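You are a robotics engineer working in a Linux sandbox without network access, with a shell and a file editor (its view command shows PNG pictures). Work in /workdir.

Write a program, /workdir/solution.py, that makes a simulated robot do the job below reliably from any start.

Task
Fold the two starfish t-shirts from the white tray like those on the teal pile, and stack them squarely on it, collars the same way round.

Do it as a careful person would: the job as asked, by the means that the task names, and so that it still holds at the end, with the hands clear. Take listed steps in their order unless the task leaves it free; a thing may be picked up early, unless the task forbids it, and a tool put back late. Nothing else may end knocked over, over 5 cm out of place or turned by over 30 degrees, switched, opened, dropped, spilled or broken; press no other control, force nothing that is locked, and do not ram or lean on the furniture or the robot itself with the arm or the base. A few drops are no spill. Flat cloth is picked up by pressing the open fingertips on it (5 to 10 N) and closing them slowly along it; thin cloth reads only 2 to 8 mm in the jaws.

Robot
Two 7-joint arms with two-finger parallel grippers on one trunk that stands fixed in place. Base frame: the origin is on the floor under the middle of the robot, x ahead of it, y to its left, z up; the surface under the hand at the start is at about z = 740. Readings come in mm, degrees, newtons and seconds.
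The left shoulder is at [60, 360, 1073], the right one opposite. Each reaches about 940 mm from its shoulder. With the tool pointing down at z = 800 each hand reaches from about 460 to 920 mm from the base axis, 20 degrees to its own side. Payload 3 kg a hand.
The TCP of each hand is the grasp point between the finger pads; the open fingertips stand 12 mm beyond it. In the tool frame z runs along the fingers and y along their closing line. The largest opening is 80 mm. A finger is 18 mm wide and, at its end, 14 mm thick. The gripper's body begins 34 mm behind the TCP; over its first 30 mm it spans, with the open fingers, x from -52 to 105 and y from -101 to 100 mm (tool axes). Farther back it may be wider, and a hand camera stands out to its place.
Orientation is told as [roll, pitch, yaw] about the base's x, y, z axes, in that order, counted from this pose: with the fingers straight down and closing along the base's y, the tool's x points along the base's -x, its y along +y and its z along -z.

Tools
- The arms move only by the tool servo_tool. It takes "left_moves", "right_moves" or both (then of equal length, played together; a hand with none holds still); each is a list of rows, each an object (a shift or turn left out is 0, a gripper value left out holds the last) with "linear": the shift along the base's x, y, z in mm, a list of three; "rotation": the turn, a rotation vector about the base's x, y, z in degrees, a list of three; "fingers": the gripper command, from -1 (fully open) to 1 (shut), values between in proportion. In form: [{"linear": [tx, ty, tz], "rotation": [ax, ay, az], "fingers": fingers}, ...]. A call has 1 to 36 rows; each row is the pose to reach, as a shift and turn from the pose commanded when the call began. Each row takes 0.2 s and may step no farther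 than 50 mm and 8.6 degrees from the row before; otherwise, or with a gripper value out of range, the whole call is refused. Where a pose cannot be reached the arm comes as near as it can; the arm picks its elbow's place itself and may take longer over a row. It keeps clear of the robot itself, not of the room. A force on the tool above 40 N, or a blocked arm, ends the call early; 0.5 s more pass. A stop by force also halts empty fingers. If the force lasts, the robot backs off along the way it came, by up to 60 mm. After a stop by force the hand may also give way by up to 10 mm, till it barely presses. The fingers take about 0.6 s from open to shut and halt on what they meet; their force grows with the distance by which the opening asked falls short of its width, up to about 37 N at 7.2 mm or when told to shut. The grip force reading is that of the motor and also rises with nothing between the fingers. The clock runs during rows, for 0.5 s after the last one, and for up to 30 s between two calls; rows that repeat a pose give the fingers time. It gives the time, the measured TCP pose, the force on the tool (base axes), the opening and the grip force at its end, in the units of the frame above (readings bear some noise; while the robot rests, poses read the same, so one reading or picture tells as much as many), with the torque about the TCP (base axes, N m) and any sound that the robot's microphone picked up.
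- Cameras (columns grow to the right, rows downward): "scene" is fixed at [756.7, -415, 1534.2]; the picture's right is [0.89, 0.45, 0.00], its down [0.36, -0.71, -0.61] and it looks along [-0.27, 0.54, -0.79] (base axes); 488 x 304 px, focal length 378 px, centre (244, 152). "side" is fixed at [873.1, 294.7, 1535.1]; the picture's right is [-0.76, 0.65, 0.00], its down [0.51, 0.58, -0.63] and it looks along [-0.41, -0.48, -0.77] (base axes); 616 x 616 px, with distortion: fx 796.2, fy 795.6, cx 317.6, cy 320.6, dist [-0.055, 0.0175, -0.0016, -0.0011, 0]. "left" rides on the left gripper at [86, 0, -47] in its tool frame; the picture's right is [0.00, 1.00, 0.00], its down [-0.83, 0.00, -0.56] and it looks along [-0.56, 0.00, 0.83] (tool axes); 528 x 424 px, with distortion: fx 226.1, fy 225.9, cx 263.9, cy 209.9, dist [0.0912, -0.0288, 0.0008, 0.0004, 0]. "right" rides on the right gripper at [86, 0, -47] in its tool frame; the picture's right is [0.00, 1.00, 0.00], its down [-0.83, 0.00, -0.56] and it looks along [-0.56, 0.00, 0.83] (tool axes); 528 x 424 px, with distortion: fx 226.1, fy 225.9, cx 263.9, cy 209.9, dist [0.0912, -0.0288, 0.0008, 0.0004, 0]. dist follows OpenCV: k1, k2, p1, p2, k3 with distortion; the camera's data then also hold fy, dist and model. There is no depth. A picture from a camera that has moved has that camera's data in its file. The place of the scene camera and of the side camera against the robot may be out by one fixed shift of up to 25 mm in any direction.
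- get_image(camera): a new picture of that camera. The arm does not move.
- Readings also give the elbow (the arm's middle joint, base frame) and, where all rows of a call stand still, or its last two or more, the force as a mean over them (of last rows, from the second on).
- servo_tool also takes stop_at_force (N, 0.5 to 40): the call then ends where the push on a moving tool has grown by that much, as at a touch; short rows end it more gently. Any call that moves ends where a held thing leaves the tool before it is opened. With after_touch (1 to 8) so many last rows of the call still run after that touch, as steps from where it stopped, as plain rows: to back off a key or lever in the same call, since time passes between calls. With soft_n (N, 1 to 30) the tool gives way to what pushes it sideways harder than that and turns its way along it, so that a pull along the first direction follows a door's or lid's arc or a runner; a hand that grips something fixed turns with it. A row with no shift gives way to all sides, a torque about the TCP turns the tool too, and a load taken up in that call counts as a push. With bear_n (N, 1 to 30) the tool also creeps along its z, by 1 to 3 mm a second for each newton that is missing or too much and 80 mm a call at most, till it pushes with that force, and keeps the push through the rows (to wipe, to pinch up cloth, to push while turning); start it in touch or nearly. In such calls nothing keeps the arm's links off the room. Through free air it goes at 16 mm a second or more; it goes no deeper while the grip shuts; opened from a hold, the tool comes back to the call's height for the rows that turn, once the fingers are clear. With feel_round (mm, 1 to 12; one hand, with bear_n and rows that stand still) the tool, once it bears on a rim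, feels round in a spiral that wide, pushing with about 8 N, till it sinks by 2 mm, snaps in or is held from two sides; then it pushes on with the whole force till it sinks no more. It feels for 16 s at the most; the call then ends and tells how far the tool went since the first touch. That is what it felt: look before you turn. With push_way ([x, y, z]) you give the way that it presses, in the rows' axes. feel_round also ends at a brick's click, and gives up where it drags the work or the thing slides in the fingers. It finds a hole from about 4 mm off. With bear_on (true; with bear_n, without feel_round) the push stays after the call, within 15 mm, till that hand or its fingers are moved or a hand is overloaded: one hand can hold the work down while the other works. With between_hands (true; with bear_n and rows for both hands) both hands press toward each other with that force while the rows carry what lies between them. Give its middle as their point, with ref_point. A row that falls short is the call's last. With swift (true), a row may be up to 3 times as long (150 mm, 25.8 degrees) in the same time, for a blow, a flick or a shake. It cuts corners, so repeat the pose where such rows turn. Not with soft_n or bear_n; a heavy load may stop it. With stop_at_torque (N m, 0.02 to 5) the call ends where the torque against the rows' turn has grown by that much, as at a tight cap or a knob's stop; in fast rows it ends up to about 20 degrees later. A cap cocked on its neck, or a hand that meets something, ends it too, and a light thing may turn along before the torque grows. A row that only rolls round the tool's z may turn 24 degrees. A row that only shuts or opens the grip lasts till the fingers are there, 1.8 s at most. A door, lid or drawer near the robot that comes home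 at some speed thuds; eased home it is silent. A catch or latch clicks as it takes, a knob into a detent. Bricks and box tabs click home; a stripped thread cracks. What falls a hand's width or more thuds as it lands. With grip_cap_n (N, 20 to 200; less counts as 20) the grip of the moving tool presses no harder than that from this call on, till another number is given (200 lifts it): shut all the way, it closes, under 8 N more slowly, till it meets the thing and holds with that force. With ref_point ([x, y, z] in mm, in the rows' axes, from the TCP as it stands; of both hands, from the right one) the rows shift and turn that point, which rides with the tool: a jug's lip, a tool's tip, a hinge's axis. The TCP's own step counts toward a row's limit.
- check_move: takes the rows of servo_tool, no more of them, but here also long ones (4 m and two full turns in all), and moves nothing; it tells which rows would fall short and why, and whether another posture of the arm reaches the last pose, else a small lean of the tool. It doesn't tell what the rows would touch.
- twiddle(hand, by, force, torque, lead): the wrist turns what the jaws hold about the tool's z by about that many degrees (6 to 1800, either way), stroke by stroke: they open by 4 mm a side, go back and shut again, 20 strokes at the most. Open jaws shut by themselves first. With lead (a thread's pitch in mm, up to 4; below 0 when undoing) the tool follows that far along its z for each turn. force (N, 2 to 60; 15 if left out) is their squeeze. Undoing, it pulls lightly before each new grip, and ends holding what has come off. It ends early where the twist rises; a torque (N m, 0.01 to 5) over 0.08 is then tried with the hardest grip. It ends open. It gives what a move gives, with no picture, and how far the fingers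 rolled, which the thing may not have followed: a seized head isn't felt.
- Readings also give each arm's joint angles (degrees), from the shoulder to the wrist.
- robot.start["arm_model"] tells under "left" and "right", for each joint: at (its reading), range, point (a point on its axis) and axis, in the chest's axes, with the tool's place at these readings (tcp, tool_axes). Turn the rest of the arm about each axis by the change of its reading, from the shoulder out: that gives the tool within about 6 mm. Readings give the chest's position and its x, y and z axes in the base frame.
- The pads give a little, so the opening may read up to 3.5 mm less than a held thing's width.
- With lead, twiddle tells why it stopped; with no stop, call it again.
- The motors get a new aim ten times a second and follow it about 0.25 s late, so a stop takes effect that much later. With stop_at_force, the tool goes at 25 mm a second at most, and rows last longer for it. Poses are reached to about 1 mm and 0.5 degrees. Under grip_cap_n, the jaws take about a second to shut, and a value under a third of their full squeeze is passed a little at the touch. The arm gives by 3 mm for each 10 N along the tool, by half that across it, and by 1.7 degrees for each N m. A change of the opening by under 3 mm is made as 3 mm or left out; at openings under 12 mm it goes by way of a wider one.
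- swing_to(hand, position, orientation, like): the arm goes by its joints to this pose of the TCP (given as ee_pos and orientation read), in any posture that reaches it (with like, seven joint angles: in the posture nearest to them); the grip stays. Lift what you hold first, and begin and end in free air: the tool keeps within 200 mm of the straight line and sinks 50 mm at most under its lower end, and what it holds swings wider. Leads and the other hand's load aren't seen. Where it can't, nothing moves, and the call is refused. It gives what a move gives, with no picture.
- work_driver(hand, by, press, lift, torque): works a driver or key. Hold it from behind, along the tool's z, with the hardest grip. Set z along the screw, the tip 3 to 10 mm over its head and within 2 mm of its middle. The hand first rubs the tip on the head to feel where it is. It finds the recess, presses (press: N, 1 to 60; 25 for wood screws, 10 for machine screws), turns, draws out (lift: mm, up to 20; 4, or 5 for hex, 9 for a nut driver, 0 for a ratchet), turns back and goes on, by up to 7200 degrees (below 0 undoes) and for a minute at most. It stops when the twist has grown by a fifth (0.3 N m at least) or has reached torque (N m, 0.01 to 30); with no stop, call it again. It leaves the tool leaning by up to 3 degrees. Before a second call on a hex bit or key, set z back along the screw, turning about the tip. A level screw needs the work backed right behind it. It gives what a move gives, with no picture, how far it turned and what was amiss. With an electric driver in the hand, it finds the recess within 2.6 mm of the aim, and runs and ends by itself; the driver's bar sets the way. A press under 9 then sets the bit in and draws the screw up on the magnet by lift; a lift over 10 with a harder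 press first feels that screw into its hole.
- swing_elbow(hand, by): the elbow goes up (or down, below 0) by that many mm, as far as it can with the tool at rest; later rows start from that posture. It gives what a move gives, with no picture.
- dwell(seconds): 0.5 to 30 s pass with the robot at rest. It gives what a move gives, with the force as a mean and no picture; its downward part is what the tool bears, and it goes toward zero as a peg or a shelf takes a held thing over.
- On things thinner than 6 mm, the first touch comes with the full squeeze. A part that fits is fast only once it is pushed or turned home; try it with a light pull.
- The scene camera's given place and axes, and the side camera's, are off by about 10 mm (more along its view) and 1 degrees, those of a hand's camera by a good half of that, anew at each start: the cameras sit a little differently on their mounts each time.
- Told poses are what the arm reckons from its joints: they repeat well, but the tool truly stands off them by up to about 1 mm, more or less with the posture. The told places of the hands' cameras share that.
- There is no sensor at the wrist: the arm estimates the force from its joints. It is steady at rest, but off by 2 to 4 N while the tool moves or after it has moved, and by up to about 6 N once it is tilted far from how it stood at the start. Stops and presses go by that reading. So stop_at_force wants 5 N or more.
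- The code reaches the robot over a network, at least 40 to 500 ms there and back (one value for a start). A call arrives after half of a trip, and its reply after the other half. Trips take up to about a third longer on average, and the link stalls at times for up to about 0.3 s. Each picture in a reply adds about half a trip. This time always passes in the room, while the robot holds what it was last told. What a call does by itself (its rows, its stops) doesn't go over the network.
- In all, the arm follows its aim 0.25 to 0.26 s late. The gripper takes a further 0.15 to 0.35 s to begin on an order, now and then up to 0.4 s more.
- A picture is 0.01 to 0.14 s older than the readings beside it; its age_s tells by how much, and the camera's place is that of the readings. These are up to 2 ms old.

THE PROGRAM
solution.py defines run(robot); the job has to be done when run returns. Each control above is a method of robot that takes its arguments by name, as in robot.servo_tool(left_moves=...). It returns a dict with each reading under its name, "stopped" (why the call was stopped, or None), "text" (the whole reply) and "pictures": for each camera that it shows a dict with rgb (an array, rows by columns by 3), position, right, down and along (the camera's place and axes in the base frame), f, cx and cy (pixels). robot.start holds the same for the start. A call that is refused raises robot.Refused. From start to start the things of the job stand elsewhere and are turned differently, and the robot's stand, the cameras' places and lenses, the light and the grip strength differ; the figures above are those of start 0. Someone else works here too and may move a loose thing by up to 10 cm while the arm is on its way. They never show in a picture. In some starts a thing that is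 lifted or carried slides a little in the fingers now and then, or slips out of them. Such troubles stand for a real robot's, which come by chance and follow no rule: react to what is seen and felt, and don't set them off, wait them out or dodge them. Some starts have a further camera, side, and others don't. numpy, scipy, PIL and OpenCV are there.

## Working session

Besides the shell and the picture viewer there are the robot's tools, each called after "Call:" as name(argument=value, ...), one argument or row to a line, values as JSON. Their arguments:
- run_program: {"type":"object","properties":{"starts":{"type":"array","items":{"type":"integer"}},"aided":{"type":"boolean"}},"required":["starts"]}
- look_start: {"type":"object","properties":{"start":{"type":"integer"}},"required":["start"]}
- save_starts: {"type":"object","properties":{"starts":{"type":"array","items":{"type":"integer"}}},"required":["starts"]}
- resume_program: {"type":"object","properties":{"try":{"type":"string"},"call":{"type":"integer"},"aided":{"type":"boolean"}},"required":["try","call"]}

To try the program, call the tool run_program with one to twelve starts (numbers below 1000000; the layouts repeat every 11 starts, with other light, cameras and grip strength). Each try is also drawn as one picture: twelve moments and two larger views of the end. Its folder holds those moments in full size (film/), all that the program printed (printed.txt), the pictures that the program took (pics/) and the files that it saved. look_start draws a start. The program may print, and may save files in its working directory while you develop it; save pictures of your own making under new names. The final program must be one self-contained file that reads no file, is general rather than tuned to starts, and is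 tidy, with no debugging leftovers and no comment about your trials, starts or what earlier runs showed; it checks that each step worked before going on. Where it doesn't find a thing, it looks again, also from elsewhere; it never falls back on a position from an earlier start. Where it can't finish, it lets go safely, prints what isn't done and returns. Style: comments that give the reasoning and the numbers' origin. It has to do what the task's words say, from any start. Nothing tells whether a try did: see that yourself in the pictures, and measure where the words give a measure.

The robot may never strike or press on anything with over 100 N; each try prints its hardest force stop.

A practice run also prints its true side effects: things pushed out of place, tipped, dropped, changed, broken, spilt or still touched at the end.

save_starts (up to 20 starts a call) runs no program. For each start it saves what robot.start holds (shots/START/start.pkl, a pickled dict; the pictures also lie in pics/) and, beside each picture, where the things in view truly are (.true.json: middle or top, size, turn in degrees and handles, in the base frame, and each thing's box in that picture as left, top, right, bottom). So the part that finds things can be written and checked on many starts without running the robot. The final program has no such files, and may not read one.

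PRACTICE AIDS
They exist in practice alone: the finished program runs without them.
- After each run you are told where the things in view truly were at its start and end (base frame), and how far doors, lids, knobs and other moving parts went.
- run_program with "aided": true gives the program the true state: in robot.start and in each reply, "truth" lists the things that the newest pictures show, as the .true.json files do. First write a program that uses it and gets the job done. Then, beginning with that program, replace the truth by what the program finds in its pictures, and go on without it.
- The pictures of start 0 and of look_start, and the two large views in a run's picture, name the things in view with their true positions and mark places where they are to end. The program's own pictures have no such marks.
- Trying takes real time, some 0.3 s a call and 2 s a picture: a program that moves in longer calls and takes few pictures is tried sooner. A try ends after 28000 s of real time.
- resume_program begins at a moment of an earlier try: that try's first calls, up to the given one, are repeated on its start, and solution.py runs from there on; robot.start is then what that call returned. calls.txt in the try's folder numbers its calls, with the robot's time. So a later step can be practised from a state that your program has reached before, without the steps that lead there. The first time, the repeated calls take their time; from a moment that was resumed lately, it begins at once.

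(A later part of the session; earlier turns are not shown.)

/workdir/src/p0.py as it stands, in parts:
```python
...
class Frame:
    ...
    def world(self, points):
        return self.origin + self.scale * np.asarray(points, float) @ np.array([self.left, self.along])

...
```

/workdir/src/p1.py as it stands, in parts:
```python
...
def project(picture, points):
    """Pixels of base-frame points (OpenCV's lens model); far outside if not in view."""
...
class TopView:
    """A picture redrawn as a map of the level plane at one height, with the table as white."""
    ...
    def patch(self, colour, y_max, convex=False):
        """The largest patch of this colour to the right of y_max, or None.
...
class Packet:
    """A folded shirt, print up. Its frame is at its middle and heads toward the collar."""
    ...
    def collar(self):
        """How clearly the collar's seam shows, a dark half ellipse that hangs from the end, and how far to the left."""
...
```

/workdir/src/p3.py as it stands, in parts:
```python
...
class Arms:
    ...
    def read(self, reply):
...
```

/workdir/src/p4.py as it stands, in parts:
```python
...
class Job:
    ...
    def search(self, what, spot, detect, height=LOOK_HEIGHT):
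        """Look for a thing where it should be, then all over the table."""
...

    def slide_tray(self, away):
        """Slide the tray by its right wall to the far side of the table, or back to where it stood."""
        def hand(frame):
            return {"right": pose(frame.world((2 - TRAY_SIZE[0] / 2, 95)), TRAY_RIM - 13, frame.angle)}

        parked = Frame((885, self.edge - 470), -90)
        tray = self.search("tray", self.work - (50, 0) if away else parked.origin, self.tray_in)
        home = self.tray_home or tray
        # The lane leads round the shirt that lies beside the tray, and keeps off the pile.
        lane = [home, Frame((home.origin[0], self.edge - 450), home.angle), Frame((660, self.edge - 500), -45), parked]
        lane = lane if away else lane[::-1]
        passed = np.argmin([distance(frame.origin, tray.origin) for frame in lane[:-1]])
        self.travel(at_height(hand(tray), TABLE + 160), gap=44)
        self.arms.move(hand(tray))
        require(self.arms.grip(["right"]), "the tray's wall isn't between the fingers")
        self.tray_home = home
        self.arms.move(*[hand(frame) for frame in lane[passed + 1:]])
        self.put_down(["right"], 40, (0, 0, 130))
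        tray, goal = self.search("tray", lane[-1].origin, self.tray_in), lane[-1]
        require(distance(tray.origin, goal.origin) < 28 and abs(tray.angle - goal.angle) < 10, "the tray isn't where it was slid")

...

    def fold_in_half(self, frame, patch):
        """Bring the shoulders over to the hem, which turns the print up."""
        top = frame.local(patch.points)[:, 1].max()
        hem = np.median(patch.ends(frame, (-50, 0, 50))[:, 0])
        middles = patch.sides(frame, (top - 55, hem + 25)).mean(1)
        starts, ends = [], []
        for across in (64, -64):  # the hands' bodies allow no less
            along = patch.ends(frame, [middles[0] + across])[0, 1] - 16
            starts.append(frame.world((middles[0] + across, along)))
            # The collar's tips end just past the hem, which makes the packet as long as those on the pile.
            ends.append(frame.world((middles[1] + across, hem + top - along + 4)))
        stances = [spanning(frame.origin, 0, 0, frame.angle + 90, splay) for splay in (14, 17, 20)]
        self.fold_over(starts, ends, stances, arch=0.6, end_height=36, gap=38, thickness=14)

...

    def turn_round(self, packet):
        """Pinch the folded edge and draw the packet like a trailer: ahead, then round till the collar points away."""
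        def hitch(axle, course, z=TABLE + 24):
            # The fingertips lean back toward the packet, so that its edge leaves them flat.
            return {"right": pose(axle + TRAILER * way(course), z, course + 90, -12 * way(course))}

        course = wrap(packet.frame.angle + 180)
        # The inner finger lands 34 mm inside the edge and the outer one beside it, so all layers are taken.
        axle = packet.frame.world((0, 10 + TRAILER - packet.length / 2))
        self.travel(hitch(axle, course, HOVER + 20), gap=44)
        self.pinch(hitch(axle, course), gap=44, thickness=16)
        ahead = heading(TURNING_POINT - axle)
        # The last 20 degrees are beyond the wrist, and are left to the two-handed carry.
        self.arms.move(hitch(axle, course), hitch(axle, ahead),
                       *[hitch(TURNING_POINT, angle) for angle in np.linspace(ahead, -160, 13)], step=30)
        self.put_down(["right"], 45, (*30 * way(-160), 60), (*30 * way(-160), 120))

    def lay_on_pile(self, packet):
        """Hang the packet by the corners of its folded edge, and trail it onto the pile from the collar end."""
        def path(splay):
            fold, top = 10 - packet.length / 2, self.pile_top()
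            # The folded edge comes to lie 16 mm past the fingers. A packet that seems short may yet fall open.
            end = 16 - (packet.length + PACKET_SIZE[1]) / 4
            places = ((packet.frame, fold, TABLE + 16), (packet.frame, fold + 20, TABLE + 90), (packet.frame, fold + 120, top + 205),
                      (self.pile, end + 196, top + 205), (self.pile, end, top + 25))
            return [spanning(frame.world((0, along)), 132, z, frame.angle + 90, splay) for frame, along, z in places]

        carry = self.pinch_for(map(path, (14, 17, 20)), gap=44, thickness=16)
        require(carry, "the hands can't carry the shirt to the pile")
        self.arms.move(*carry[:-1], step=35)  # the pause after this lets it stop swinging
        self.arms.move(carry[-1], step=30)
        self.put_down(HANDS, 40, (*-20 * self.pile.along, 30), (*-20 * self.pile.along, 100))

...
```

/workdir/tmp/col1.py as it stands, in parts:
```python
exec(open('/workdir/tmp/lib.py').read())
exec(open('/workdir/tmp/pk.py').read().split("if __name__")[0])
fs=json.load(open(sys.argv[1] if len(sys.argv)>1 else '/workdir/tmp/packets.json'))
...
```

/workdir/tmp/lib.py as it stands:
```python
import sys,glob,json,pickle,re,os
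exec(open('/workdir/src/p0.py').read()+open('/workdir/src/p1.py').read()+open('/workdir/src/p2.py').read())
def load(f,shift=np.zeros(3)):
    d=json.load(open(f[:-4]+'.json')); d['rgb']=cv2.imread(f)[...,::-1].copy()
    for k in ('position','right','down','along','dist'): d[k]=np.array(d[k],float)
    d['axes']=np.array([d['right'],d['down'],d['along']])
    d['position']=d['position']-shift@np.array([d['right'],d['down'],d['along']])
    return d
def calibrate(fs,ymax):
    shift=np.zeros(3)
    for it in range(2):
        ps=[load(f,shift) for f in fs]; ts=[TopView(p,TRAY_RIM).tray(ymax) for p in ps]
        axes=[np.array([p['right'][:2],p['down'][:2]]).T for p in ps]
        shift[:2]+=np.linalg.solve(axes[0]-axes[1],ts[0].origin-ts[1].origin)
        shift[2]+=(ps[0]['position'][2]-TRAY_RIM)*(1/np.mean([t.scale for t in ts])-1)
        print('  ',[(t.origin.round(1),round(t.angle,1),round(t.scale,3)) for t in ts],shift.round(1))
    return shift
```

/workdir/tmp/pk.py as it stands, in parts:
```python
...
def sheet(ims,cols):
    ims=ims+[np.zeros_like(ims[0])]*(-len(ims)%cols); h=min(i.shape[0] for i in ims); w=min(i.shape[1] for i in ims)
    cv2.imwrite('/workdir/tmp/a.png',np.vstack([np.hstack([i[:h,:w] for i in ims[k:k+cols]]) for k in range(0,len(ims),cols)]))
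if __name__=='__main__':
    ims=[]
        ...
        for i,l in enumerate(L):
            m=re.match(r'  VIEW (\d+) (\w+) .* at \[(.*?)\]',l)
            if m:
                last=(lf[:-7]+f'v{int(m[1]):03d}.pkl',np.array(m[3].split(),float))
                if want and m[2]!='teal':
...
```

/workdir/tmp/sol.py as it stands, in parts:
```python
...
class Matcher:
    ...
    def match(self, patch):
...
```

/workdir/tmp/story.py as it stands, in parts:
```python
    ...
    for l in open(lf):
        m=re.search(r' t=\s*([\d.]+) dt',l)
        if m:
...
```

Call:
run_program(
  starts=[62,63,64,65,66,67,68,69,70,71,72,73],
  aided=true,
)

```text
start 62: the program ran to its end; ended at 583 s after 304 calls; force stops 0; side effects: tee pile was pushed out of place; picture: runs/034_start62/film.png
truly, at the start (base frame, mm): orange t-shirt middle [397.0, -103.0, 780.0], its own corners (two of the hem, then the upper outer ends) [[481.0, -90.0, 751.0], [401.0, -70.0, 746.0], [330.0, -30.0, 747.0], [423.0, -184.0, 751.0]], the middle of its top edge [314.0, -134.0, 755.0], 19% lying open; blue t-shirt middle [812.0, -107.0, 770.0], its own corners (two of the hem, then the upper outer ends) [[856.0, -78.0, 742.0], [853.0, -140.0, 741.0], [838.0, -184.0, 741.0], [777.0, -82.0, 741.0]], the middle of its top edge [834.0, -162.0, 768.0], 20% lying open; blue gift tray middle [608.0, 340.0, 755.0], turned -90.0 degrees; t-shirt tray middle [484.0, -105.0, 762.0], turned -95.0 degrees
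truly, at the end (base frame, mm): orange t-shirt middle [503.0, -170.0, 754.0], its own corners (two of the hem, then the upper outer ends) [[579.0, -139.0, 750.0], [574.0, -205.0, 750.0], [543.0, -174.0, 744.0], [487.0, -151.0, 749.0]], the middle of its top edge [543.0, -160.0, 777.0], 25% lying open; blue t-shirt middle [453.0, -667.0, 793.0], its own corners (two of the hem, then the upper outer ends) [[539.0, -650.0, 796.0], [515.0, -700.0, 800.0], [486.0, -663.0, 797.0], [483.0, -674.0, 787.0]], the middle of its top edge [550.0, -664.0, 792.0], 29% lying open; folded teal t-shirt middle [458.0, -664.0, 770.0], turned -91.0 degrees; folded teal t-shirt middle [459.0, -670.0, 750.0], turned -92.0 degrees; blue gift tray middle [608.0, 340.0, 755.0], turned -90.0 degrees
end 583.2 3612

start 63: the program ran to its end; ended at 1237 s after 494 calls; force stops 1, the hardest at 40 N; side effects: none; picture: runs/034_start63/film.png
truly, at the start (base frame, mm): orange t-shirt middle [379.0, -319.0, 780.0], its own corners (two of the hem, then the upper outer ends) [[454.0, -281.0, 751.0], [373.0, -286.0, 746.0], [293.0, -269.0, 747.0], [428.0, -388.0, 751.0]], the middle of its top edge [309.0, -373.0, 755.0], 19% lying open; blue t-shirt middle [801.0, -167.0, 770.0], its own corners (two of the hem, then the upper outer ends) [[845.0, -139.0, 742.0], [841.0, -200.0, 741.0], [826.0, -244.0, 741.0], [766.0, -142.0, 741.0]], the middle of its top edge [823.0, -222.0, 768.0], 20% lying open; t-shirt tray middle [462.0, -294.0, 762.0], turned -78.0 degrees; blue gift tray middle [608.0, 240.0, 755.0], turned -90.0 degrees
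truly, at the end (base frame, mm): orange t-shirt middle [437.0, -960.0, 812.0], its own corners (two of the hem, then the upper outer ends) [[513.0, -920.0, 802.0], [517.0, -984.0, 804.0], [465.0, -1001.0, 810.0], [470.0, -965.0, 805.0]], the middle of its top edge [526.0, -950.0, 792.0], 29% lying open; blue t-shirt middle [432.0, -959.0, 790.0], its own corners (two of the hem, then the upper outer ends) [[495.0, -930.0, 790.0], [524.0, -973.0, 789.0], [447.0, -937.0, 796.0], [464.0, -963.0, 790.0]], the middle of its top edge [527.0, -954.0, 787.0], 29% lying open; blue gift tray middle [608.0, 240.0, 755.0], turned -90.0 degrees; t-shirt tray middle [461.0, -288.0, 762.0], turned -78.0 degrees
end 1236.7 6926

start 64: the program ran to its end; ended at 1008 s after 482 calls; force stops 1, the hardest at 42 N; side effects: tee pile was pushed out of place; picture: runs/034_start64/film.png
truly, at the start (base frame, mm): orange t-shirt middle [373.0, 3.0, 780.0], its own corners (two of the hem, then the upper outer ends) [[457.0, 14.0, 751.0], [378.0, 36.0, 746.0], [307.0, 77.0, 747.0], [398.0, -78.0, 751.0]], the middle of its top edge [289.0, -26.0, 755.0], 19% lying open; blue t-shirt middle [786.0, 53.0, 770.0], its own corners (two of the hem, then the upper outer ends) [[834.0, 73.0, 742.0], [820.0, 13.0, 741.0], [798.0, -27.0, 741.0], [756.0, 83.0, 741.0]], the middle of its top edge [798.0, -5.0, 768.0], 20% lying open; t-shirt tray middle [460.0, 0.0, 762.0], turned -96.0 degrees; blue gift tray middle [608.0, 440.0, 755.0], turned -90.0 degrees
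truly, at the end (base frame, mm): orange t-shirt middle [510.0, -158.0, 752.0], its own corners (two of the hem, then the upper outer ends) [[571.0, -112.0, 749.0], [585.0, -175.0, 749.0], [529.0, -137.0, 756.0], [541.0, -161.0, 745.0]], the middle of its top edge [606.0, -125.0, 742.0], 28% lying open; blue t-shirt middle [450.0, -665.0, 791.0], its own corners (two of the hem, then the upper outer ends) [[515.0, -645.0, 796.0], [528.0, -720.0, 790.0], [496.0, -655.0, 791.0], [486.0, -670.0, 785.0]], the middle of its top edge [546.0, -663.0, 782.0], 32% lying open; folded teal t-shirt middle [456.0, -666.0, 770.0], turned -94.0 degrees; folded teal t-shirt middle [458.0, -670.0, 750.0], turned -92.0 degrees; blue gift tray middle [608.0, 440.0, 755.0], turned -90.0 degrees
end 1007.5 6450

start 65: the program ran to its end; ended at 871 s after 396 calls; force stops 0; side effects: none; picture: runs/034_start65/film.png
truly, at the start (base frame, mm): orange t-shirt middle [371.0, -201.0, 780.0], its own corners (two of the hem, then the upper outer ends) [[452.0, -175.0, 751.0], [370.0, -168.0, 746.0], [293.0, -140.0, 747.0], [410.0, -277.0, 751.0]], the middle of its top edge [294.0, -245.0, 755.0], 19% lying open; blue t-shirt middle [800.0, -137.0, 770.0], its own corners (two of the hem, then the upper outer ends) [[841.0, -104.0, 742.0], [843.0, -166.0, 741.0], [831.0, -211.0, 741.0], [763.0, -114.0, 741.0]], the middle of its top edge [826.0, -189.0, 768.0], 20% lying open; blue gift tray middle [608.0, 290.0, 755.0], turned -90.0 degrees; t-shirt tray middle [457.0, -188.0, 762.0], turned -86.0 degrees
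truly, at the end (base frame, mm): orange t-shirt middle [473.0, -884.0, 810.0], its own corners (two of the hem, then the upper outer ends) [[560.0, -833.0, 796.0], [580.0, -918.0, 804.0], [494.0, -868.0, 811.0], [485.0, -886.0, 801.0]], the middle of its top edge [554.0, -868.0, 799.0], 29% lying open; blue t-shirt middle [472.0, -885.0, 790.0], its own corners (two of the hem, then the upper outer ends) [[536.0, -823.0, 789.0], [558.0, -912.0, 787.0], [495.0, -852.0, 790.0], [532.0, -879.0, 785.0]], the middle of its top edge [569.0, -864.0, 782.0], 31% lying open; blue gift tray middle [608.0, 290.0, 755.0], turned -90.0 degrees; t-shirt tray middle [458.0, -186.0, 762.0], turned -86.0 degrees; folded teal t-shirt middle [480.0, -884.0, 770.0], turned -76.0 degrees
end 870.7 5269

start 66: the program ran to its end; ended at 953 s after 447 calls; force stops 1, the hardest at 40 N; side effects: tee pile was pushed out of place; picture: runs/034_start66/film.png
truly, at the start (base frame, mm): orange t-shirt middle [366.0, -182.0, 780.0], its own corners (two of the hem, then the upper outer ends) [[451.0, -178.0, 751.0], [374.0, -150.0, 746.0], [308.0, -102.0, 747.0], [383.0, -265.0, 751.0]], the middle of its top edge [281.0, -203.0, 755.0], 19% lying open; blue t-shirt middle [805.0, -101.0, 770.0], its own corners (two of the hem, then the upper outer ends) [[844.0, -67.0, 742.0], [849.0, -128.0, 741.0], [840.0, -174.0, 741.0], [767.0, -81.0, 741.0]], the middle of its top edge [834.0, -152.0, 768.0], 20% lying open; blue gift tray middle [608.0, 340.0, 755.0], turned -90.0 degrees; t-shirt tray middle [452.0, -193.0, 762.0], turned -102.0 degrees
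truly, at the end (base frame, mm): orange t-shirt middle [507.0, -159.0, 755.0], its own corners (two of the hem, then the upper outer ends) [[565.0, -96.0, 756.0], [584.0, -160.0, 757.0], [506.0, -155.0, 745.0], [543.0, -137.0, 754.0]], the middle of its top edge [548.0, -168.0, 775.0], 25% lying open; blue t-shirt middle [437.0, -677.0, 792.0], its own corners (two of the hem, then the upper outer ends) [[529.0, -667.0, 787.0], [524.0, -717.0, 790.0], [459.0, -677.0, 789.0], [466.0, -696.0, 785.0]], the middle of its top edge [529.0, -695.0, 788.0], 29% lying open; folded teal t-shirt middle [446.0, -673.0, 770.0], turned -99.0 degrees; folded teal t-shirt middle [446.0, -675.0, 750.0], turned -99.0 degrees; blue gift tray middle [608.0, 340.0, 755.0], turned -90.0 degrees
end 952.5 5627

start 67: the program ran to its end; ended at 640 s after 298 calls; force stops 0; side effects: none; picture: runs/034_start67/film.png
truly, at the start (base frame, mm): orange t-shirt middle [398.0, -178.0, 780.0], its own corners (two of the hem, then the upper outer ends) [[483.0, -175.0, 751.0], [407.0, -145.0, 746.0], [341.0, -97.0, 747.0], [414.0, -261.0, 751.0]], the middle of its top edge [312.0, -197.0, 755.0], 19% lying open; blue t-shirt middle [809.0, -132.0, 770.0], its own corners (two of the hem, then the upper outer ends) [[854.0, -106.0, 742.0], [847.0, -167.0, 741.0], [830.0, -210.0, 741.0], [775.0, -105.0, 741.0]], the middle of its top edge [828.0, -188.0, 768.0], 20% lying open; t-shirt tray middle [484.0, -190.0, 762.0], turned -102.0 degrees; blue gift tray middle [608.0, 290.0, 755.0], turned -90.0 degrees
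truly, at the end (base frame, mm): orange t-shirt middle [413.0, -920.0, 812.0], its own corners (two of the hem, then the upper outer ends) [[493.0, -867.0, 803.0], [515.0, -923.0, 803.0], [413.0, -893.0, 811.0], [415.0, -918.0, 813.0]], the middle of its top edge [494.0, -894.0, 798.0], 27% lying open; blue t-shirt middle [419.0, -921.0, 790.0], its own corners (two of the hem, then the upper outer ends) [[486.0, -853.0, 789.0], [505.0, -941.0, 793.0], [448.0, -941.0, 785.0], [433.0, -902.0, 785.0]], the middle of its top edge [512.0, -904.0, 786.0], 31% lying open; blue gift tray middle [608.0, 290.0, 755.0], turned -90.0 degrees; t-shirt tray middle [484.0, -186.0, 762.0], turned -102.0 degrees
end 639.8 4120

start 68: the program ran to its end; ended at 633 s after 291 calls; force stops 0; side effects: none; picture: runs/034_start68/film.png
truly, at the start (base frame, mm): orange t-shirt middle [392.0, -329.0, 780.0], its own corners (two of the hem, then the upper outer ends) [[467.0, -291.0, 751.0], [385.0, -296.0, 746.0], [305.0, -280.0, 747.0], [441.0, -397.0, 751.0]], the middle of its top edge [322.0, -383.0, 755.0], 19% lying open; blue t-shirt middle [827.0, -184.0, 770.0], its own corners (two of the hem, then the upper outer ends) [[877.0, -169.0, 742.0], [857.0, -227.0, 741.0], [830.0, -265.0, 741.0], [800.0, -151.0, 741.0]], the middle of its top edge [833.0, -243.0, 768.0], 20% lying open; t-shirt tray middle [474.0, -303.0, 762.0], turned -77.0 degrees; blue gift tray middle [608.0, 240.0, 755.0], turned -90.0 degrees
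truly, at the end (base frame, mm): orange t-shirt middle [419.0, -965.0, 813.0], its own corners (two of the hem, then the upper outer ends) [[504.0, -949.0, 802.0], [513.0, -1009.0, 803.0], [446.0, -939.0, 816.0], [456.0, -963.0, 803.0]], the middle of its top edge [505.0, -958.0, 804.0], 27% lying open; blue t-shirt middle [408.0, -967.0, 791.0], its own corners (two of the hem, then the upper outer ends) [[508.0, -946.0, 790.0], [493.0, -970.0, 790.0], [411.0, -947.0, 799.0], [422.0, -969.0, 795.0]], the middle of its top edge [489.0, -967.0, 792.0], 28% lying open; blue gift tray middle [608.0, 240.0, 755.0], turned -90.0 degrees; t-shirt tray middle [474.0, -299.0, 762.0], turned -77.0 degrees
end 633.1 4203

start 69: the program ran to its end; ended at 952 s after 452 calls; force stops 2, the hardest at 40 N; side effects: none; picture: runs/034_start69/film.png
truly, at the start (base frame, mm): orange t-shirt middle [383.0, -241.0, 780.0], its own corners (two of the hem, then the upper outer ends) [[467.0, -236.0, 751.0], [390.0, -208.0, 746.0], [323.0, -162.0, 746.0], [401.0, -324.0, 751.0]], the middle of its top edge [297.0, -264.0, 755.0], 19% lying open; blue t-shirt middle [818.0, -176.0, 770.0], its own corners (two of the hem, then the upper outer ends) [[870.0, -172.0, 742.0], [837.0, -224.0, 741.0], [802.0, -255.0, 741.0], [799.0, -136.0, 741.0]], the middle of its top edge [810.0, -234.0, 768.0], 20% lying open; t-shirt tray middle [469.0, -250.0, 762.0], turned -101.0 degrees; blue gift tray middle [608.0, 240.0, 755.0], turned -90.0 degrees
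truly, at the end (base frame, mm): orange t-shirt middle [445.0, -952.0, 811.0], its own corners (two of the hem, then the upper outer ends) [[523.0, -966.0, 807.0], [477.0, -1039.0, 808.0], [469.0, -990.0, 808.0], [488.0, -969.0, 800.0]], the middle of its top edge [525.0, -1001.0, 785.0], 31% lying open; blue t-shirt middle [435.0, -948.0, 790.0], its own corners (two of the hem, then the upper outer ends) [[525.0, -987.0, 789.0], [473.0, -1029.0, 791.0], [429.0, -981.0, 788.0], [453.0, -950.0, 785.0]], the middle of its top edge [517.0, -993.0, 790.0], 30% lying open; blue gift tray middle [608.0, 240.0, 755.0], turned -90.0 degrees; t-shirt tray middle [465.0, -248.0, 762.0], turned -100.0 degrees
end 952.4 6418

start 70: the program ran to its end; ended at 225 s after 109 calls; force stops 0; side effects: none; picture: runs/034_start70/film.png
truly, at the start (base frame, mm): orange t-shirt middle [363.0, -37.0, 780.0], its own corners (two of the hem, then the upper outer ends) [[440.0, -4.0, 751.0], [359.0, -4.0, 746.0], [280.0, 16.0, 747.0], [409.0, -109.0, 751.0]], the middle of its top edge [290.0, -88.0, 755.0], 19% lying open; blue t-shirt middle [791.0, 49.0, 770.0], its own corners (two of the hem, then the upper outer ends) [[839.0, 67.0, 742.0], [823.0, 8.0, 741.0], [799.0, -32.0, 741.0], [762.0, 81.0, 741.0]], the middle of its top edge [800.0, -9.0, 768.0], 20% lying open; blue gift tray middle [608.0, 440.0, 755.0], turned -90.0 degrees; t-shirt tray middle [447.0, -17.0, 762.0], turned -80.0 degrees
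truly, at the end (base frame, mm): orange t-shirt middle [877.0, -237.0, 776.0], its own corners (two of the hem, then the upper outer ends) [[902.0, -325.0, 750.0], [915.0, -242.0, 746.0], [944.0, -158.0, 748.0], [801.0, -275.0, 750.0]], the middle of its top edge [840.0, -161.0, 754.0], 20% lying open; blue t-shirt middle [557.0, -119.0, 744.0], its own corners (two of the hem, then the upper outer ends) [[366.0, -239.0, 752.0], [366.0, 35.0, 743.0], [640.0, 98.0, 746.0], [645.0, -328.0, 746.0]], the middle of its top edge [722.0, -122.0, 742.0], 93% lying open; blue gift tray middle [608.0, 440.0, 755.0], turned -90.0 degrees
end 224.7 1131

start 71: the program ran to its end; ended at 593 s after 296 calls; force stops 0; side effects: none; picture: runs/034_start71/film.png
truly, at the start (base frame, mm): orange t-shirt middle [391.0, -185.0, 780.0], its own corners (two of the hem, then the upper outer ends) [[460.0, -137.0, 751.0], [380.0, -153.0, 746.0], [299.0, -148.0, 746.0], [449.0, -246.0, 751.0]], the middle of its top edge [329.0, -248.0, 755.0], 19% lying open; blue t-shirt middle [780.0, -72.0, 770.0], its own corners (two of the hem, then the upper outer ends) [[827.0, -49.0, 742.0], [815.0, -109.0, 741.0], [794.0, -151.0, 741.0], [749.0, -42.0, 741.0]], the middle of its top edge [794.0, -129.0, 768.0], 20% lying open; t-shirt tray middle [469.0, -148.0, 762.0], turned -69.0 degrees; blue gift tray middle [608.0, 340.0, 755.0], turned -90.0 degrees
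truly, at the end (base frame, mm): orange t-shirt middle [459.0, -843.0, 811.0], its own corners (two of the hem, then the upper outer ends) [[573.0, -826.0, 797.0], [541.0, -900.0, 803.0], [506.0, -851.0, 809.0], [442.0, -827.0, 803.0]], the middle of its top edge [544.0, -830.0, 811.0], 29% lying open; blue t-shirt middle [458.0, -841.0, 790.0], its own corners (two of the hem, then the upper outer ends) [[548.0, -838.0, 790.0], [550.0, -895.0, 786.0], [493.0, -808.0, 793.0], [501.0, -848.0, 785.0]], the middle of its top edge [543.0, -849.0, 790.0], 29% lying open; t-shirt tray middle [469.0, -146.0, 762.0], turned -70.0 degrees; blue gift tray middle [608.0, 340.0, 755.0], turned -90.0 degrees; folded teal t-shirt middle [465.0, -842.0, 770.0], turned -96.0 degrees; folded teal t-shirt middle [465.0, -847.0, 750.0], turned -96.0 degrees
end 593.0 4228

start 72: the program ran to its end; ended at 1473 s after 648 calls; force stops 0; side effects: tee pile was pushed out of place; tee orange is still touched; picture: runs/034_start72/film.png
truly, at the start (base frame, mm): orange t-shirt middle [358.0, -49.0, 780.0], its own corners (two of the hem, then the upper outer ends) [[442.0, -41.0, 751.0], [364.0, -16.0, 746.0], [296.0, 28.0, 747.0], [379.0, -131.0, 751.0]], the middle of its top edge [273.0, -74.0, 755.0], 19% lying open; blue t-shirt middle [791.0, 50.0, 770.0], its own corners (two of the hem, then the upper outer ends) [[839.0, 69.0, 742.0], [823.0, 10.0, 741.0], [799.0, -31.0, 741.0], [761.0, 81.0, 741.0]], the middle of its top edge [801.0, -8.0, 768.0], 20% lying open; blue gift tray middle [608.0, 440.0, 755.0], turned -90.0 degrees; t-shirt tray middle [444.0, -56.0, 762.0], turned -99.0 degrees
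truly, at the end (base frame, mm): orange t-shirt middle [513.0, -64.0, 793.0], its own corners (two of the hem, then the upper outer ends) [[501.0, 77.0, 968.0], [466.0, -73.0, 769.0], [466.0, -107.0, 741.0], [466.0, -98.0, 774.0]], the middle of its top edge [595.0, -142.0, 750.0], 21% lying open; blue t-shirt middle [442.0, -665.0, 792.0], its own corners (two of the hem, then the upper outer ends) [[535.0, -644.0, 790.0], [535.0, -701.0, 792.0], [438.0, -640.0, 801.0], [497.0, -674.0, 786.0]], the middle of its top edge [535.0, -682.0, 791.0], 28% lying open; t-shirt tray middle [890.0, -328.0, 762.0], turned 180.0 degrees; blue gift tray middle [608.0, 440.0, 755.0], turned -90.0 degrees
end 1473.1 8455

start 73: the program ran to its end; ended at 785 s after 346 calls; force stops 0; side effects: none; picture: runs/034_start73/film.png
truly, at the start (base frame, mm): orange t-shirt middle [397.0, -103.0, 780.0], its own corners (two of the hem, then the upper outer ends) [[481.0, -90.0, 751.0], [401.0, -70.0, 746.0], [330.0, -30.0, 747.0], [423.0, -184.0, 751.0]], the middle of its top edge [314.0, -134.0, 755.0], 19% lying open; blue t-shirt middle [812.0, -107.0, 770.0], its own corners (two of the hem, then the upper outer ends) [[856.0, -78.0, 742.0], [853.0, -140.0, 741.0], [838.0, -184.0, 741.0], [777.0, -82.0, 741.0]], the middle of its top edge [834.0, -162.0, 768.0], 20% lying open; blue gift tray middle [608.0, 340.0, 755.0], turned -90.0 degrees; t-shirt tray middle [484.0, -105.0, 762.0], turned -95.0 degrees
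truly, at the end (base frame, mm): orange t-shirt middle [439.0, -859.0, 813.0], its own corners (two of the hem, then the upper outer ends) [[487.0, -831.0, 817.0], [525.0, -854.0, 809.0], [461.0, -846.0, 805.0], [422.0, -806.0, 810.0]], the middle of its top edge [535.0, -838.0, 801.0], 28% lying open; blue t-shirt middle [439.0, -854.0, 790.0], its own corners (two of the hem, then the upper outer ends) [[523.0, -798.0, 793.0], [536.0, -864.0, 789.0], [468.0, -823.0, 796.0], [478.0, -843.0, 790.0]], the middle of its top edge [518.0, -815.0, 793.0], 30% lying open; t-shirt tray middle [484.0, -103.0, 762.0], turned -96.0 degrees; blue gift tray middle [608.0, 340.0, 755.0], turned -90.0 degrees
end 785.1 4757
```

```bash
cd /workdir; python3 tmp/story.py 034
```

```text
62 tray [2:46Uc 125] D S dg [6:91c 144] sh [7:94c -4] nf hem [8:94c -0] nf sh [9:96 3] FLAT side half turn push PILE push [22:44c -95] D S dg [26:93Uc 142] sh [27:96c 1] nf hem [28:95c -3] sh [29:95 1] FLAT side half turn push <the pile was moved while the hand was on t=516> push <the pile was moved while the hand was on t=527> push <the pile was moved while the hand was on t=538> push <the pile was moved while the hand was on t=548> push <the pile was moved while the hand was on t=559> push <the pile was moved while the hand was on t=570> push <the pile was moved while the hand was on t=580> <fold and stack the orange shirt; push th t=583> t=583

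63 tray [1:48Uc 139] D S dg [5:91Uc -123] sl [6:95c -86] sl [7:93 -83] hem [8:92 -1] nf sh [9:97 -1] FLAT side half turn push PILE push [23:46Uc 70] D S dg [27:94c 138] sh [28:95c 2] nf hem [29:95c 0] nf sh [30:97 -0] FLAT side half turn push PILE <the orange shirt doesn't lie neatly on th t=723> OFF push [44:42c 175] D S dg [48:90Uc -60] sl [49:94 -90] hem [50:95c 1] nf sh [51:96 1] nf hem [52:96c -0] nf sh [53:97 -0] FLAT side half turn push PILE push <stopped in row 17 (right hand): the force t=1185> push tray t=1237

64 tray [2:47Uc 1] D S dg [6:95Uc 144] sh [7:96c 5] nf hem [8:93 4] nf hem [9:93 4] nf sh [10:96 2] FLAT side half turn push PILE push [23:46Uc -90] D S dg [27:93Uc 141] sh [28:97c 5] nf hem [29:94 -1] nf hem [30:93 -2] hem [31:93 -3] hem [32:93c -1] sh [33:97 -0] FLAT side half turn <stopped in row 7 (right hand): the force t=604> turn push PILE <the orange shirt doesn't lie neatly on th t=669> OFF push [48:43c -174] D S dg [52:92Uc -101] sl [53:92 -87] hem [54:95 -2] nf sh [55:96 -1] FLAT side half turn push <the pile was moved while the hand was on t=961> push <the pile was moved while the hand was on t=972> push <the pile was moved while the hand was on t=983> push <the pile was moved while the hand was on t=994> push <the pile was moved while the hand was on t=1004> <fold and stack the orange shirt; push th t=1008> t=1008

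65 tray [1:48c 107] D S dg [5:96c -87] sl [6:92U -125] sh [7:96c 0] nf hem [8:95c 2] nf sh [9:97c -0] nf sh [10:96 1] FLAT side half <stopped in row 3 (left hand): the held th t=283> [13:87c 173] ss [14:96Uc -63] sl [15:93 -91] hem [16:96c -3] nf sh [17:98 2] FLAT side half turn push PILE push [31:45c -92] D S dg [35:94Uc 145] sh [36:96c 0] nf hem [37:94 1] nf sh [38:96 2] FLAT side half turn push PILE push tray t=871

66 tray [2:44Uc 133] D S dg [6:94Uc 146] sh [7:96c 6] nf hem [8:95 2] nf sh [9:97c 1] FLAT side half <stopped in row 3 (right hand): the held t t=226> [12:88c -174] S dg [14:88c -134] sl [15:85c -137] S dg [17:95Uc 5] sl [18:95c 84] sh [19:97 0] FLAT side half turn push PILE push <stopped in row 13 (right hand): the force t=535> push [35:47c -94] D S dg [39:93Uc 142] sh [40:97c 1] nf hem [41:94 2] nf sh [42:93c 3] nf sh [43:94 4] nf sh [44:94 2] nf hem [45:93 -0] nf sh [46:97 0] FLAT side half turn push <the pile was moved while the hand was on t=894> push <the pile was moved while the hand was on t=905> push <the pile was moved while the hand was on t=917> push <the pile was moved while the hand was on t=929> push <the pile was moved while the hand was on t=939> push <the pile was moved while the hand was on t=949> <fold and stack the orange shirt; push th t=952> t=952

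67 tray [1:46Uc 133] D S dg [5:89Uc 154] sh [6:96c 4] nf hem [7:93 4] nf sh [8:96 0] FLAT side half turn push PILE push [22:47c -91] D S dg [26:94Uc 141] sh [27:95c 5] nf hem [28:93 0] nf sh [29:97 -1] FLAT side half turn push PILE push tray t=640

68 tray [1:47Uc 151] D S dg [5:96c -4] hem [6:93 1] nf sh [7:97 1] FLAT side half turn push PILE push [21:47Uc -95] D S dg [25:94Uc 140] sh [26:96c 5] nf hem [27:94 -3] nf sh [28:97 1] FLAT side half turn push PILE push tray t=633

69 tray [1:47Uc 175] D S dg [5:94c 6] hem [6:96c 4] nf sh [7:96 1] FLAT side half turn push PILE push <stopped in row 7 (right hand): the force t=290> push [23:44c -95] D S dg [27:94Uc 142] sh [28:96c 6] nf hem [29:95 1] nf sh [30:97 1] FLAT side half turn push PILE <the orange shirt doesn't lie neatly on th t=571> OFF push [44:55c 45] D S dg [48:94c 142] sh [49:96Uc -1] sl [50:95c 85] sh [51:96 -2] FLAT side half turn push PILE push <stopped in row 15 (right hand): the force t=906> push tray t=952

70 tray [2:50c 89] D S dg [6:91Uc -141] sh [7:94c 7] hem [8:92 -2] nf sh [9:96 -1] FLAT <a side isn't folded straight t=191> [10:96 -1] FLAT <a side isn't folded straight t=197> [11:96 -1] FLAT <a side isn't folded straight t=201> [12:96 -1] FLAT <a side isn't folded straight t=206> [13:96 -1] FLAT <a side isn't folded straight t=211> [14:96 -1] FLAT <a side isn't folded straight t=216> [15:96 -1] FLAT <a side isn't folded straight t=221> <fold and stack the blue shirt; fold and t=225> t=225

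71 tray [2:44Uc -145] D S dg [6:93Uc -127] sl [7:94 -86] hem [8:95 0] nf sh [9:96 -0] FLAT side half turn push PILE push [22:47c -94] D S dg [26:95Uc 141] sh [27:96c 2] nf hem [28:95c -2] nf sh [29:96 -2] FLAT side half turn push PILE push tray t=593

72 tray [2:44Uc 86] D S dg [6:90c -150] sh [7:96c -1] nf hem [8:93 -0] nf hem [9:94 -0] nf sh [10:98 0] FLAT side half turn push PILE <the blue shirt doesn't lie neatly on the t=303> OFF push [24:51Uc 166] D S dg [28:89c 140] sh [29:95Uc -1] sl [30:95 82] sh [31:95 0] nf sh [32:97c 2] nf hem [33:96c 1] nf sh [34:97 0] FLAT side half turn push PILE push [47:44c -87] D S dg [51:90c 130] sh [52:89Uc -0] hem [53:94Uc -3] ss [54:97c 70] sl [55:90Uc 127] sh [56:96c -0] nf hem [57:93 -2] nf hem [58:94c 1] nf hem [59:93c 0] S dg [61:89Uc 40] S dg [63:86c 140] S dg [65:88Uc 49] ss [67:76c 18] S dg <the orange shirt doesn't lie flat t=1202> [69:93c 136] sl [70:90c 135] sh [71:95Uc -1] sl [72:92c 80] sh [73:96c 3] nf hem [74:92c -0] nf hem [75:94c -0] nf sh [76:95c 2] nf sh [77:95 1] nf S t=1473

73 tray [2:46Uc 155] D S <stopped in row 3 (left hand): the held th t=69> [5:63Uc -127] S dg [7:93c -149] sl [8:88c -125] sh [9:93Uc -9] sl [10:93 -84] hem [11:94 1] nf sh [12:97 0] FLAT side half turn push PILE push [25:48c -91] D S dg [29:92c 142] sl [30:93U 126] sh [31:96c -1] nf hem [32:93 2] nf sh [33:97 0] FLAT side half turn push PILE push tray t=785
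```

```bash
cd /workdir; cat > tmp/onpile.py <<'E'
exec(open('/workdir/tmp/pk.py').read().split("if __name__")[0])
def shot(f,text='',half=135,cell=0.95):
    d=pickle.load(open(f,'rb')); v=TopView(d['pic'],d['plane']); p=v.patch(d['colour'],d['args'][0],True); P=Packet(p)
    x,y=np.meshgrid(np.arange(half,-half,-cell),np.arange(half,-half,-cell))
    W=P.frame.world(np.stack([x,y],-1))
    im=cv2.remap(d['pic']['rgb'],project(d['pic'],np.concatenate([W,np.full((*x.shape,1),d['plane'])],-1)),None,cv2.INTER_CUBIC)[...,::-1]
    im=np.clip(im.astype(float)*(150/np.median(im[:12])),0,255).astype(np.uint8).copy()
    c=P.collar()
    cv2.putText(im,f"{f.split('/')[-2].split('start')[1]}/{f[-6:-4]} {P.width:.0f}x{P.length:.0f} f{P.fill:.2f} o{P.overhang:.0f}",(2,13),0,.47,(0,0,0),1)
    cv2.putText(im,f"c{c[0]*1000:.0f},{c[1]:.0f} "+text,(2,im.shape[0]-5),0,.47,(0,0,200),1)
    return im
if __name__=='__main__':
    ims=[]; mode=sys.argv[2]
    for lf in sorted(glob.glob(f'/workdir/runs/{sys.argv[1]}_*/log.txt')):
        prev=''; cur=None; want=None; chain=[]
        for l in open(lf):
            m=re.search(r' t=\s*([\d.]+) dt',l)
            if m:
                w=l.split()[1]
                for k in ('lay_on_pile','fold_in_half','turn_round','slide_tray'):
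                    if k in w: want=k
            m=re.match(r'  VIEW (\d+) (\w+)',l)
            if m and want and m[2]!='teal':
                f=lf.replace('log.txt',f'v{int(m[1]):03d}.pkl')
                if (mode=='pile' and want=='lay_on_pile') or (mode=='end' and want=='slide_tray' and int(m[1])>10) or (mode=='all' and want!='slide_tray') or (mode=='half' and want=='fold_in_half') or (mode=='turn' and want=='turn_round'):
                    ims.append(shot(f,want[:4]))
                want=None
    sheet(ims,int(sys.argv[3]))
E
python3 tmp/onpile.py 034 pile 7; grep -H "OFFSET" runs/034*/log.txt | cut -c14-
```

```text
t62/log.txt:  OFFSET 8 local [-2.  3.] dang=-0.5
t63/log.txt:  OFFSET 9 local [-0. -4.] dang=-0.6
t63/log.txt:  OFFSET 15 local [ 2. -6.] dang=1.1
t64/log.txt:  OFFSET 9 local [2. 1.] dang=0.6
t65/log.txt:  OFFSET 8 local [ 2. -3.] dang=1.7
t65/log.txt:  OFFSET 16 local [-1. -5.] dang=-1.0
t66/log.txt:  OFFSET 13 local [-0. -6.] dang=-0.6
t67/log.txt:  OFFSET 10 local [1. 2.] dang=-0.9
t67/log.txt:  OFFSET 20 local [ 6. -5.] dang=3.6
t68/log.txt:  OFFSET 8 local [ 3. -2.] dang=-0.4
t68/log.txt:  OFFSET 13 local [ 3. -2.] dang=2.1
t69/log.txt:  OFFSET 11 local [-1. -4.] dang=0.6
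t69/log.txt:  OFFSET 8 local [-1.  1.] dang=-0.2
t71/log.txt:  OFFSET 8 local [ 3. -3.] dang=0.0
t71/log.txt:  OFFSET 6 local [1. 2.] dang=-0.3
t72/log.txt:  OFFSET 13 local [ 4. -6.] dang=1.2
t73/log.txt:  OFFSET 12 local [ 5. -3.] dang=2.0
t73/log.txt:  OFFSET 11 local [-4. -4.] dang=-2.7
```

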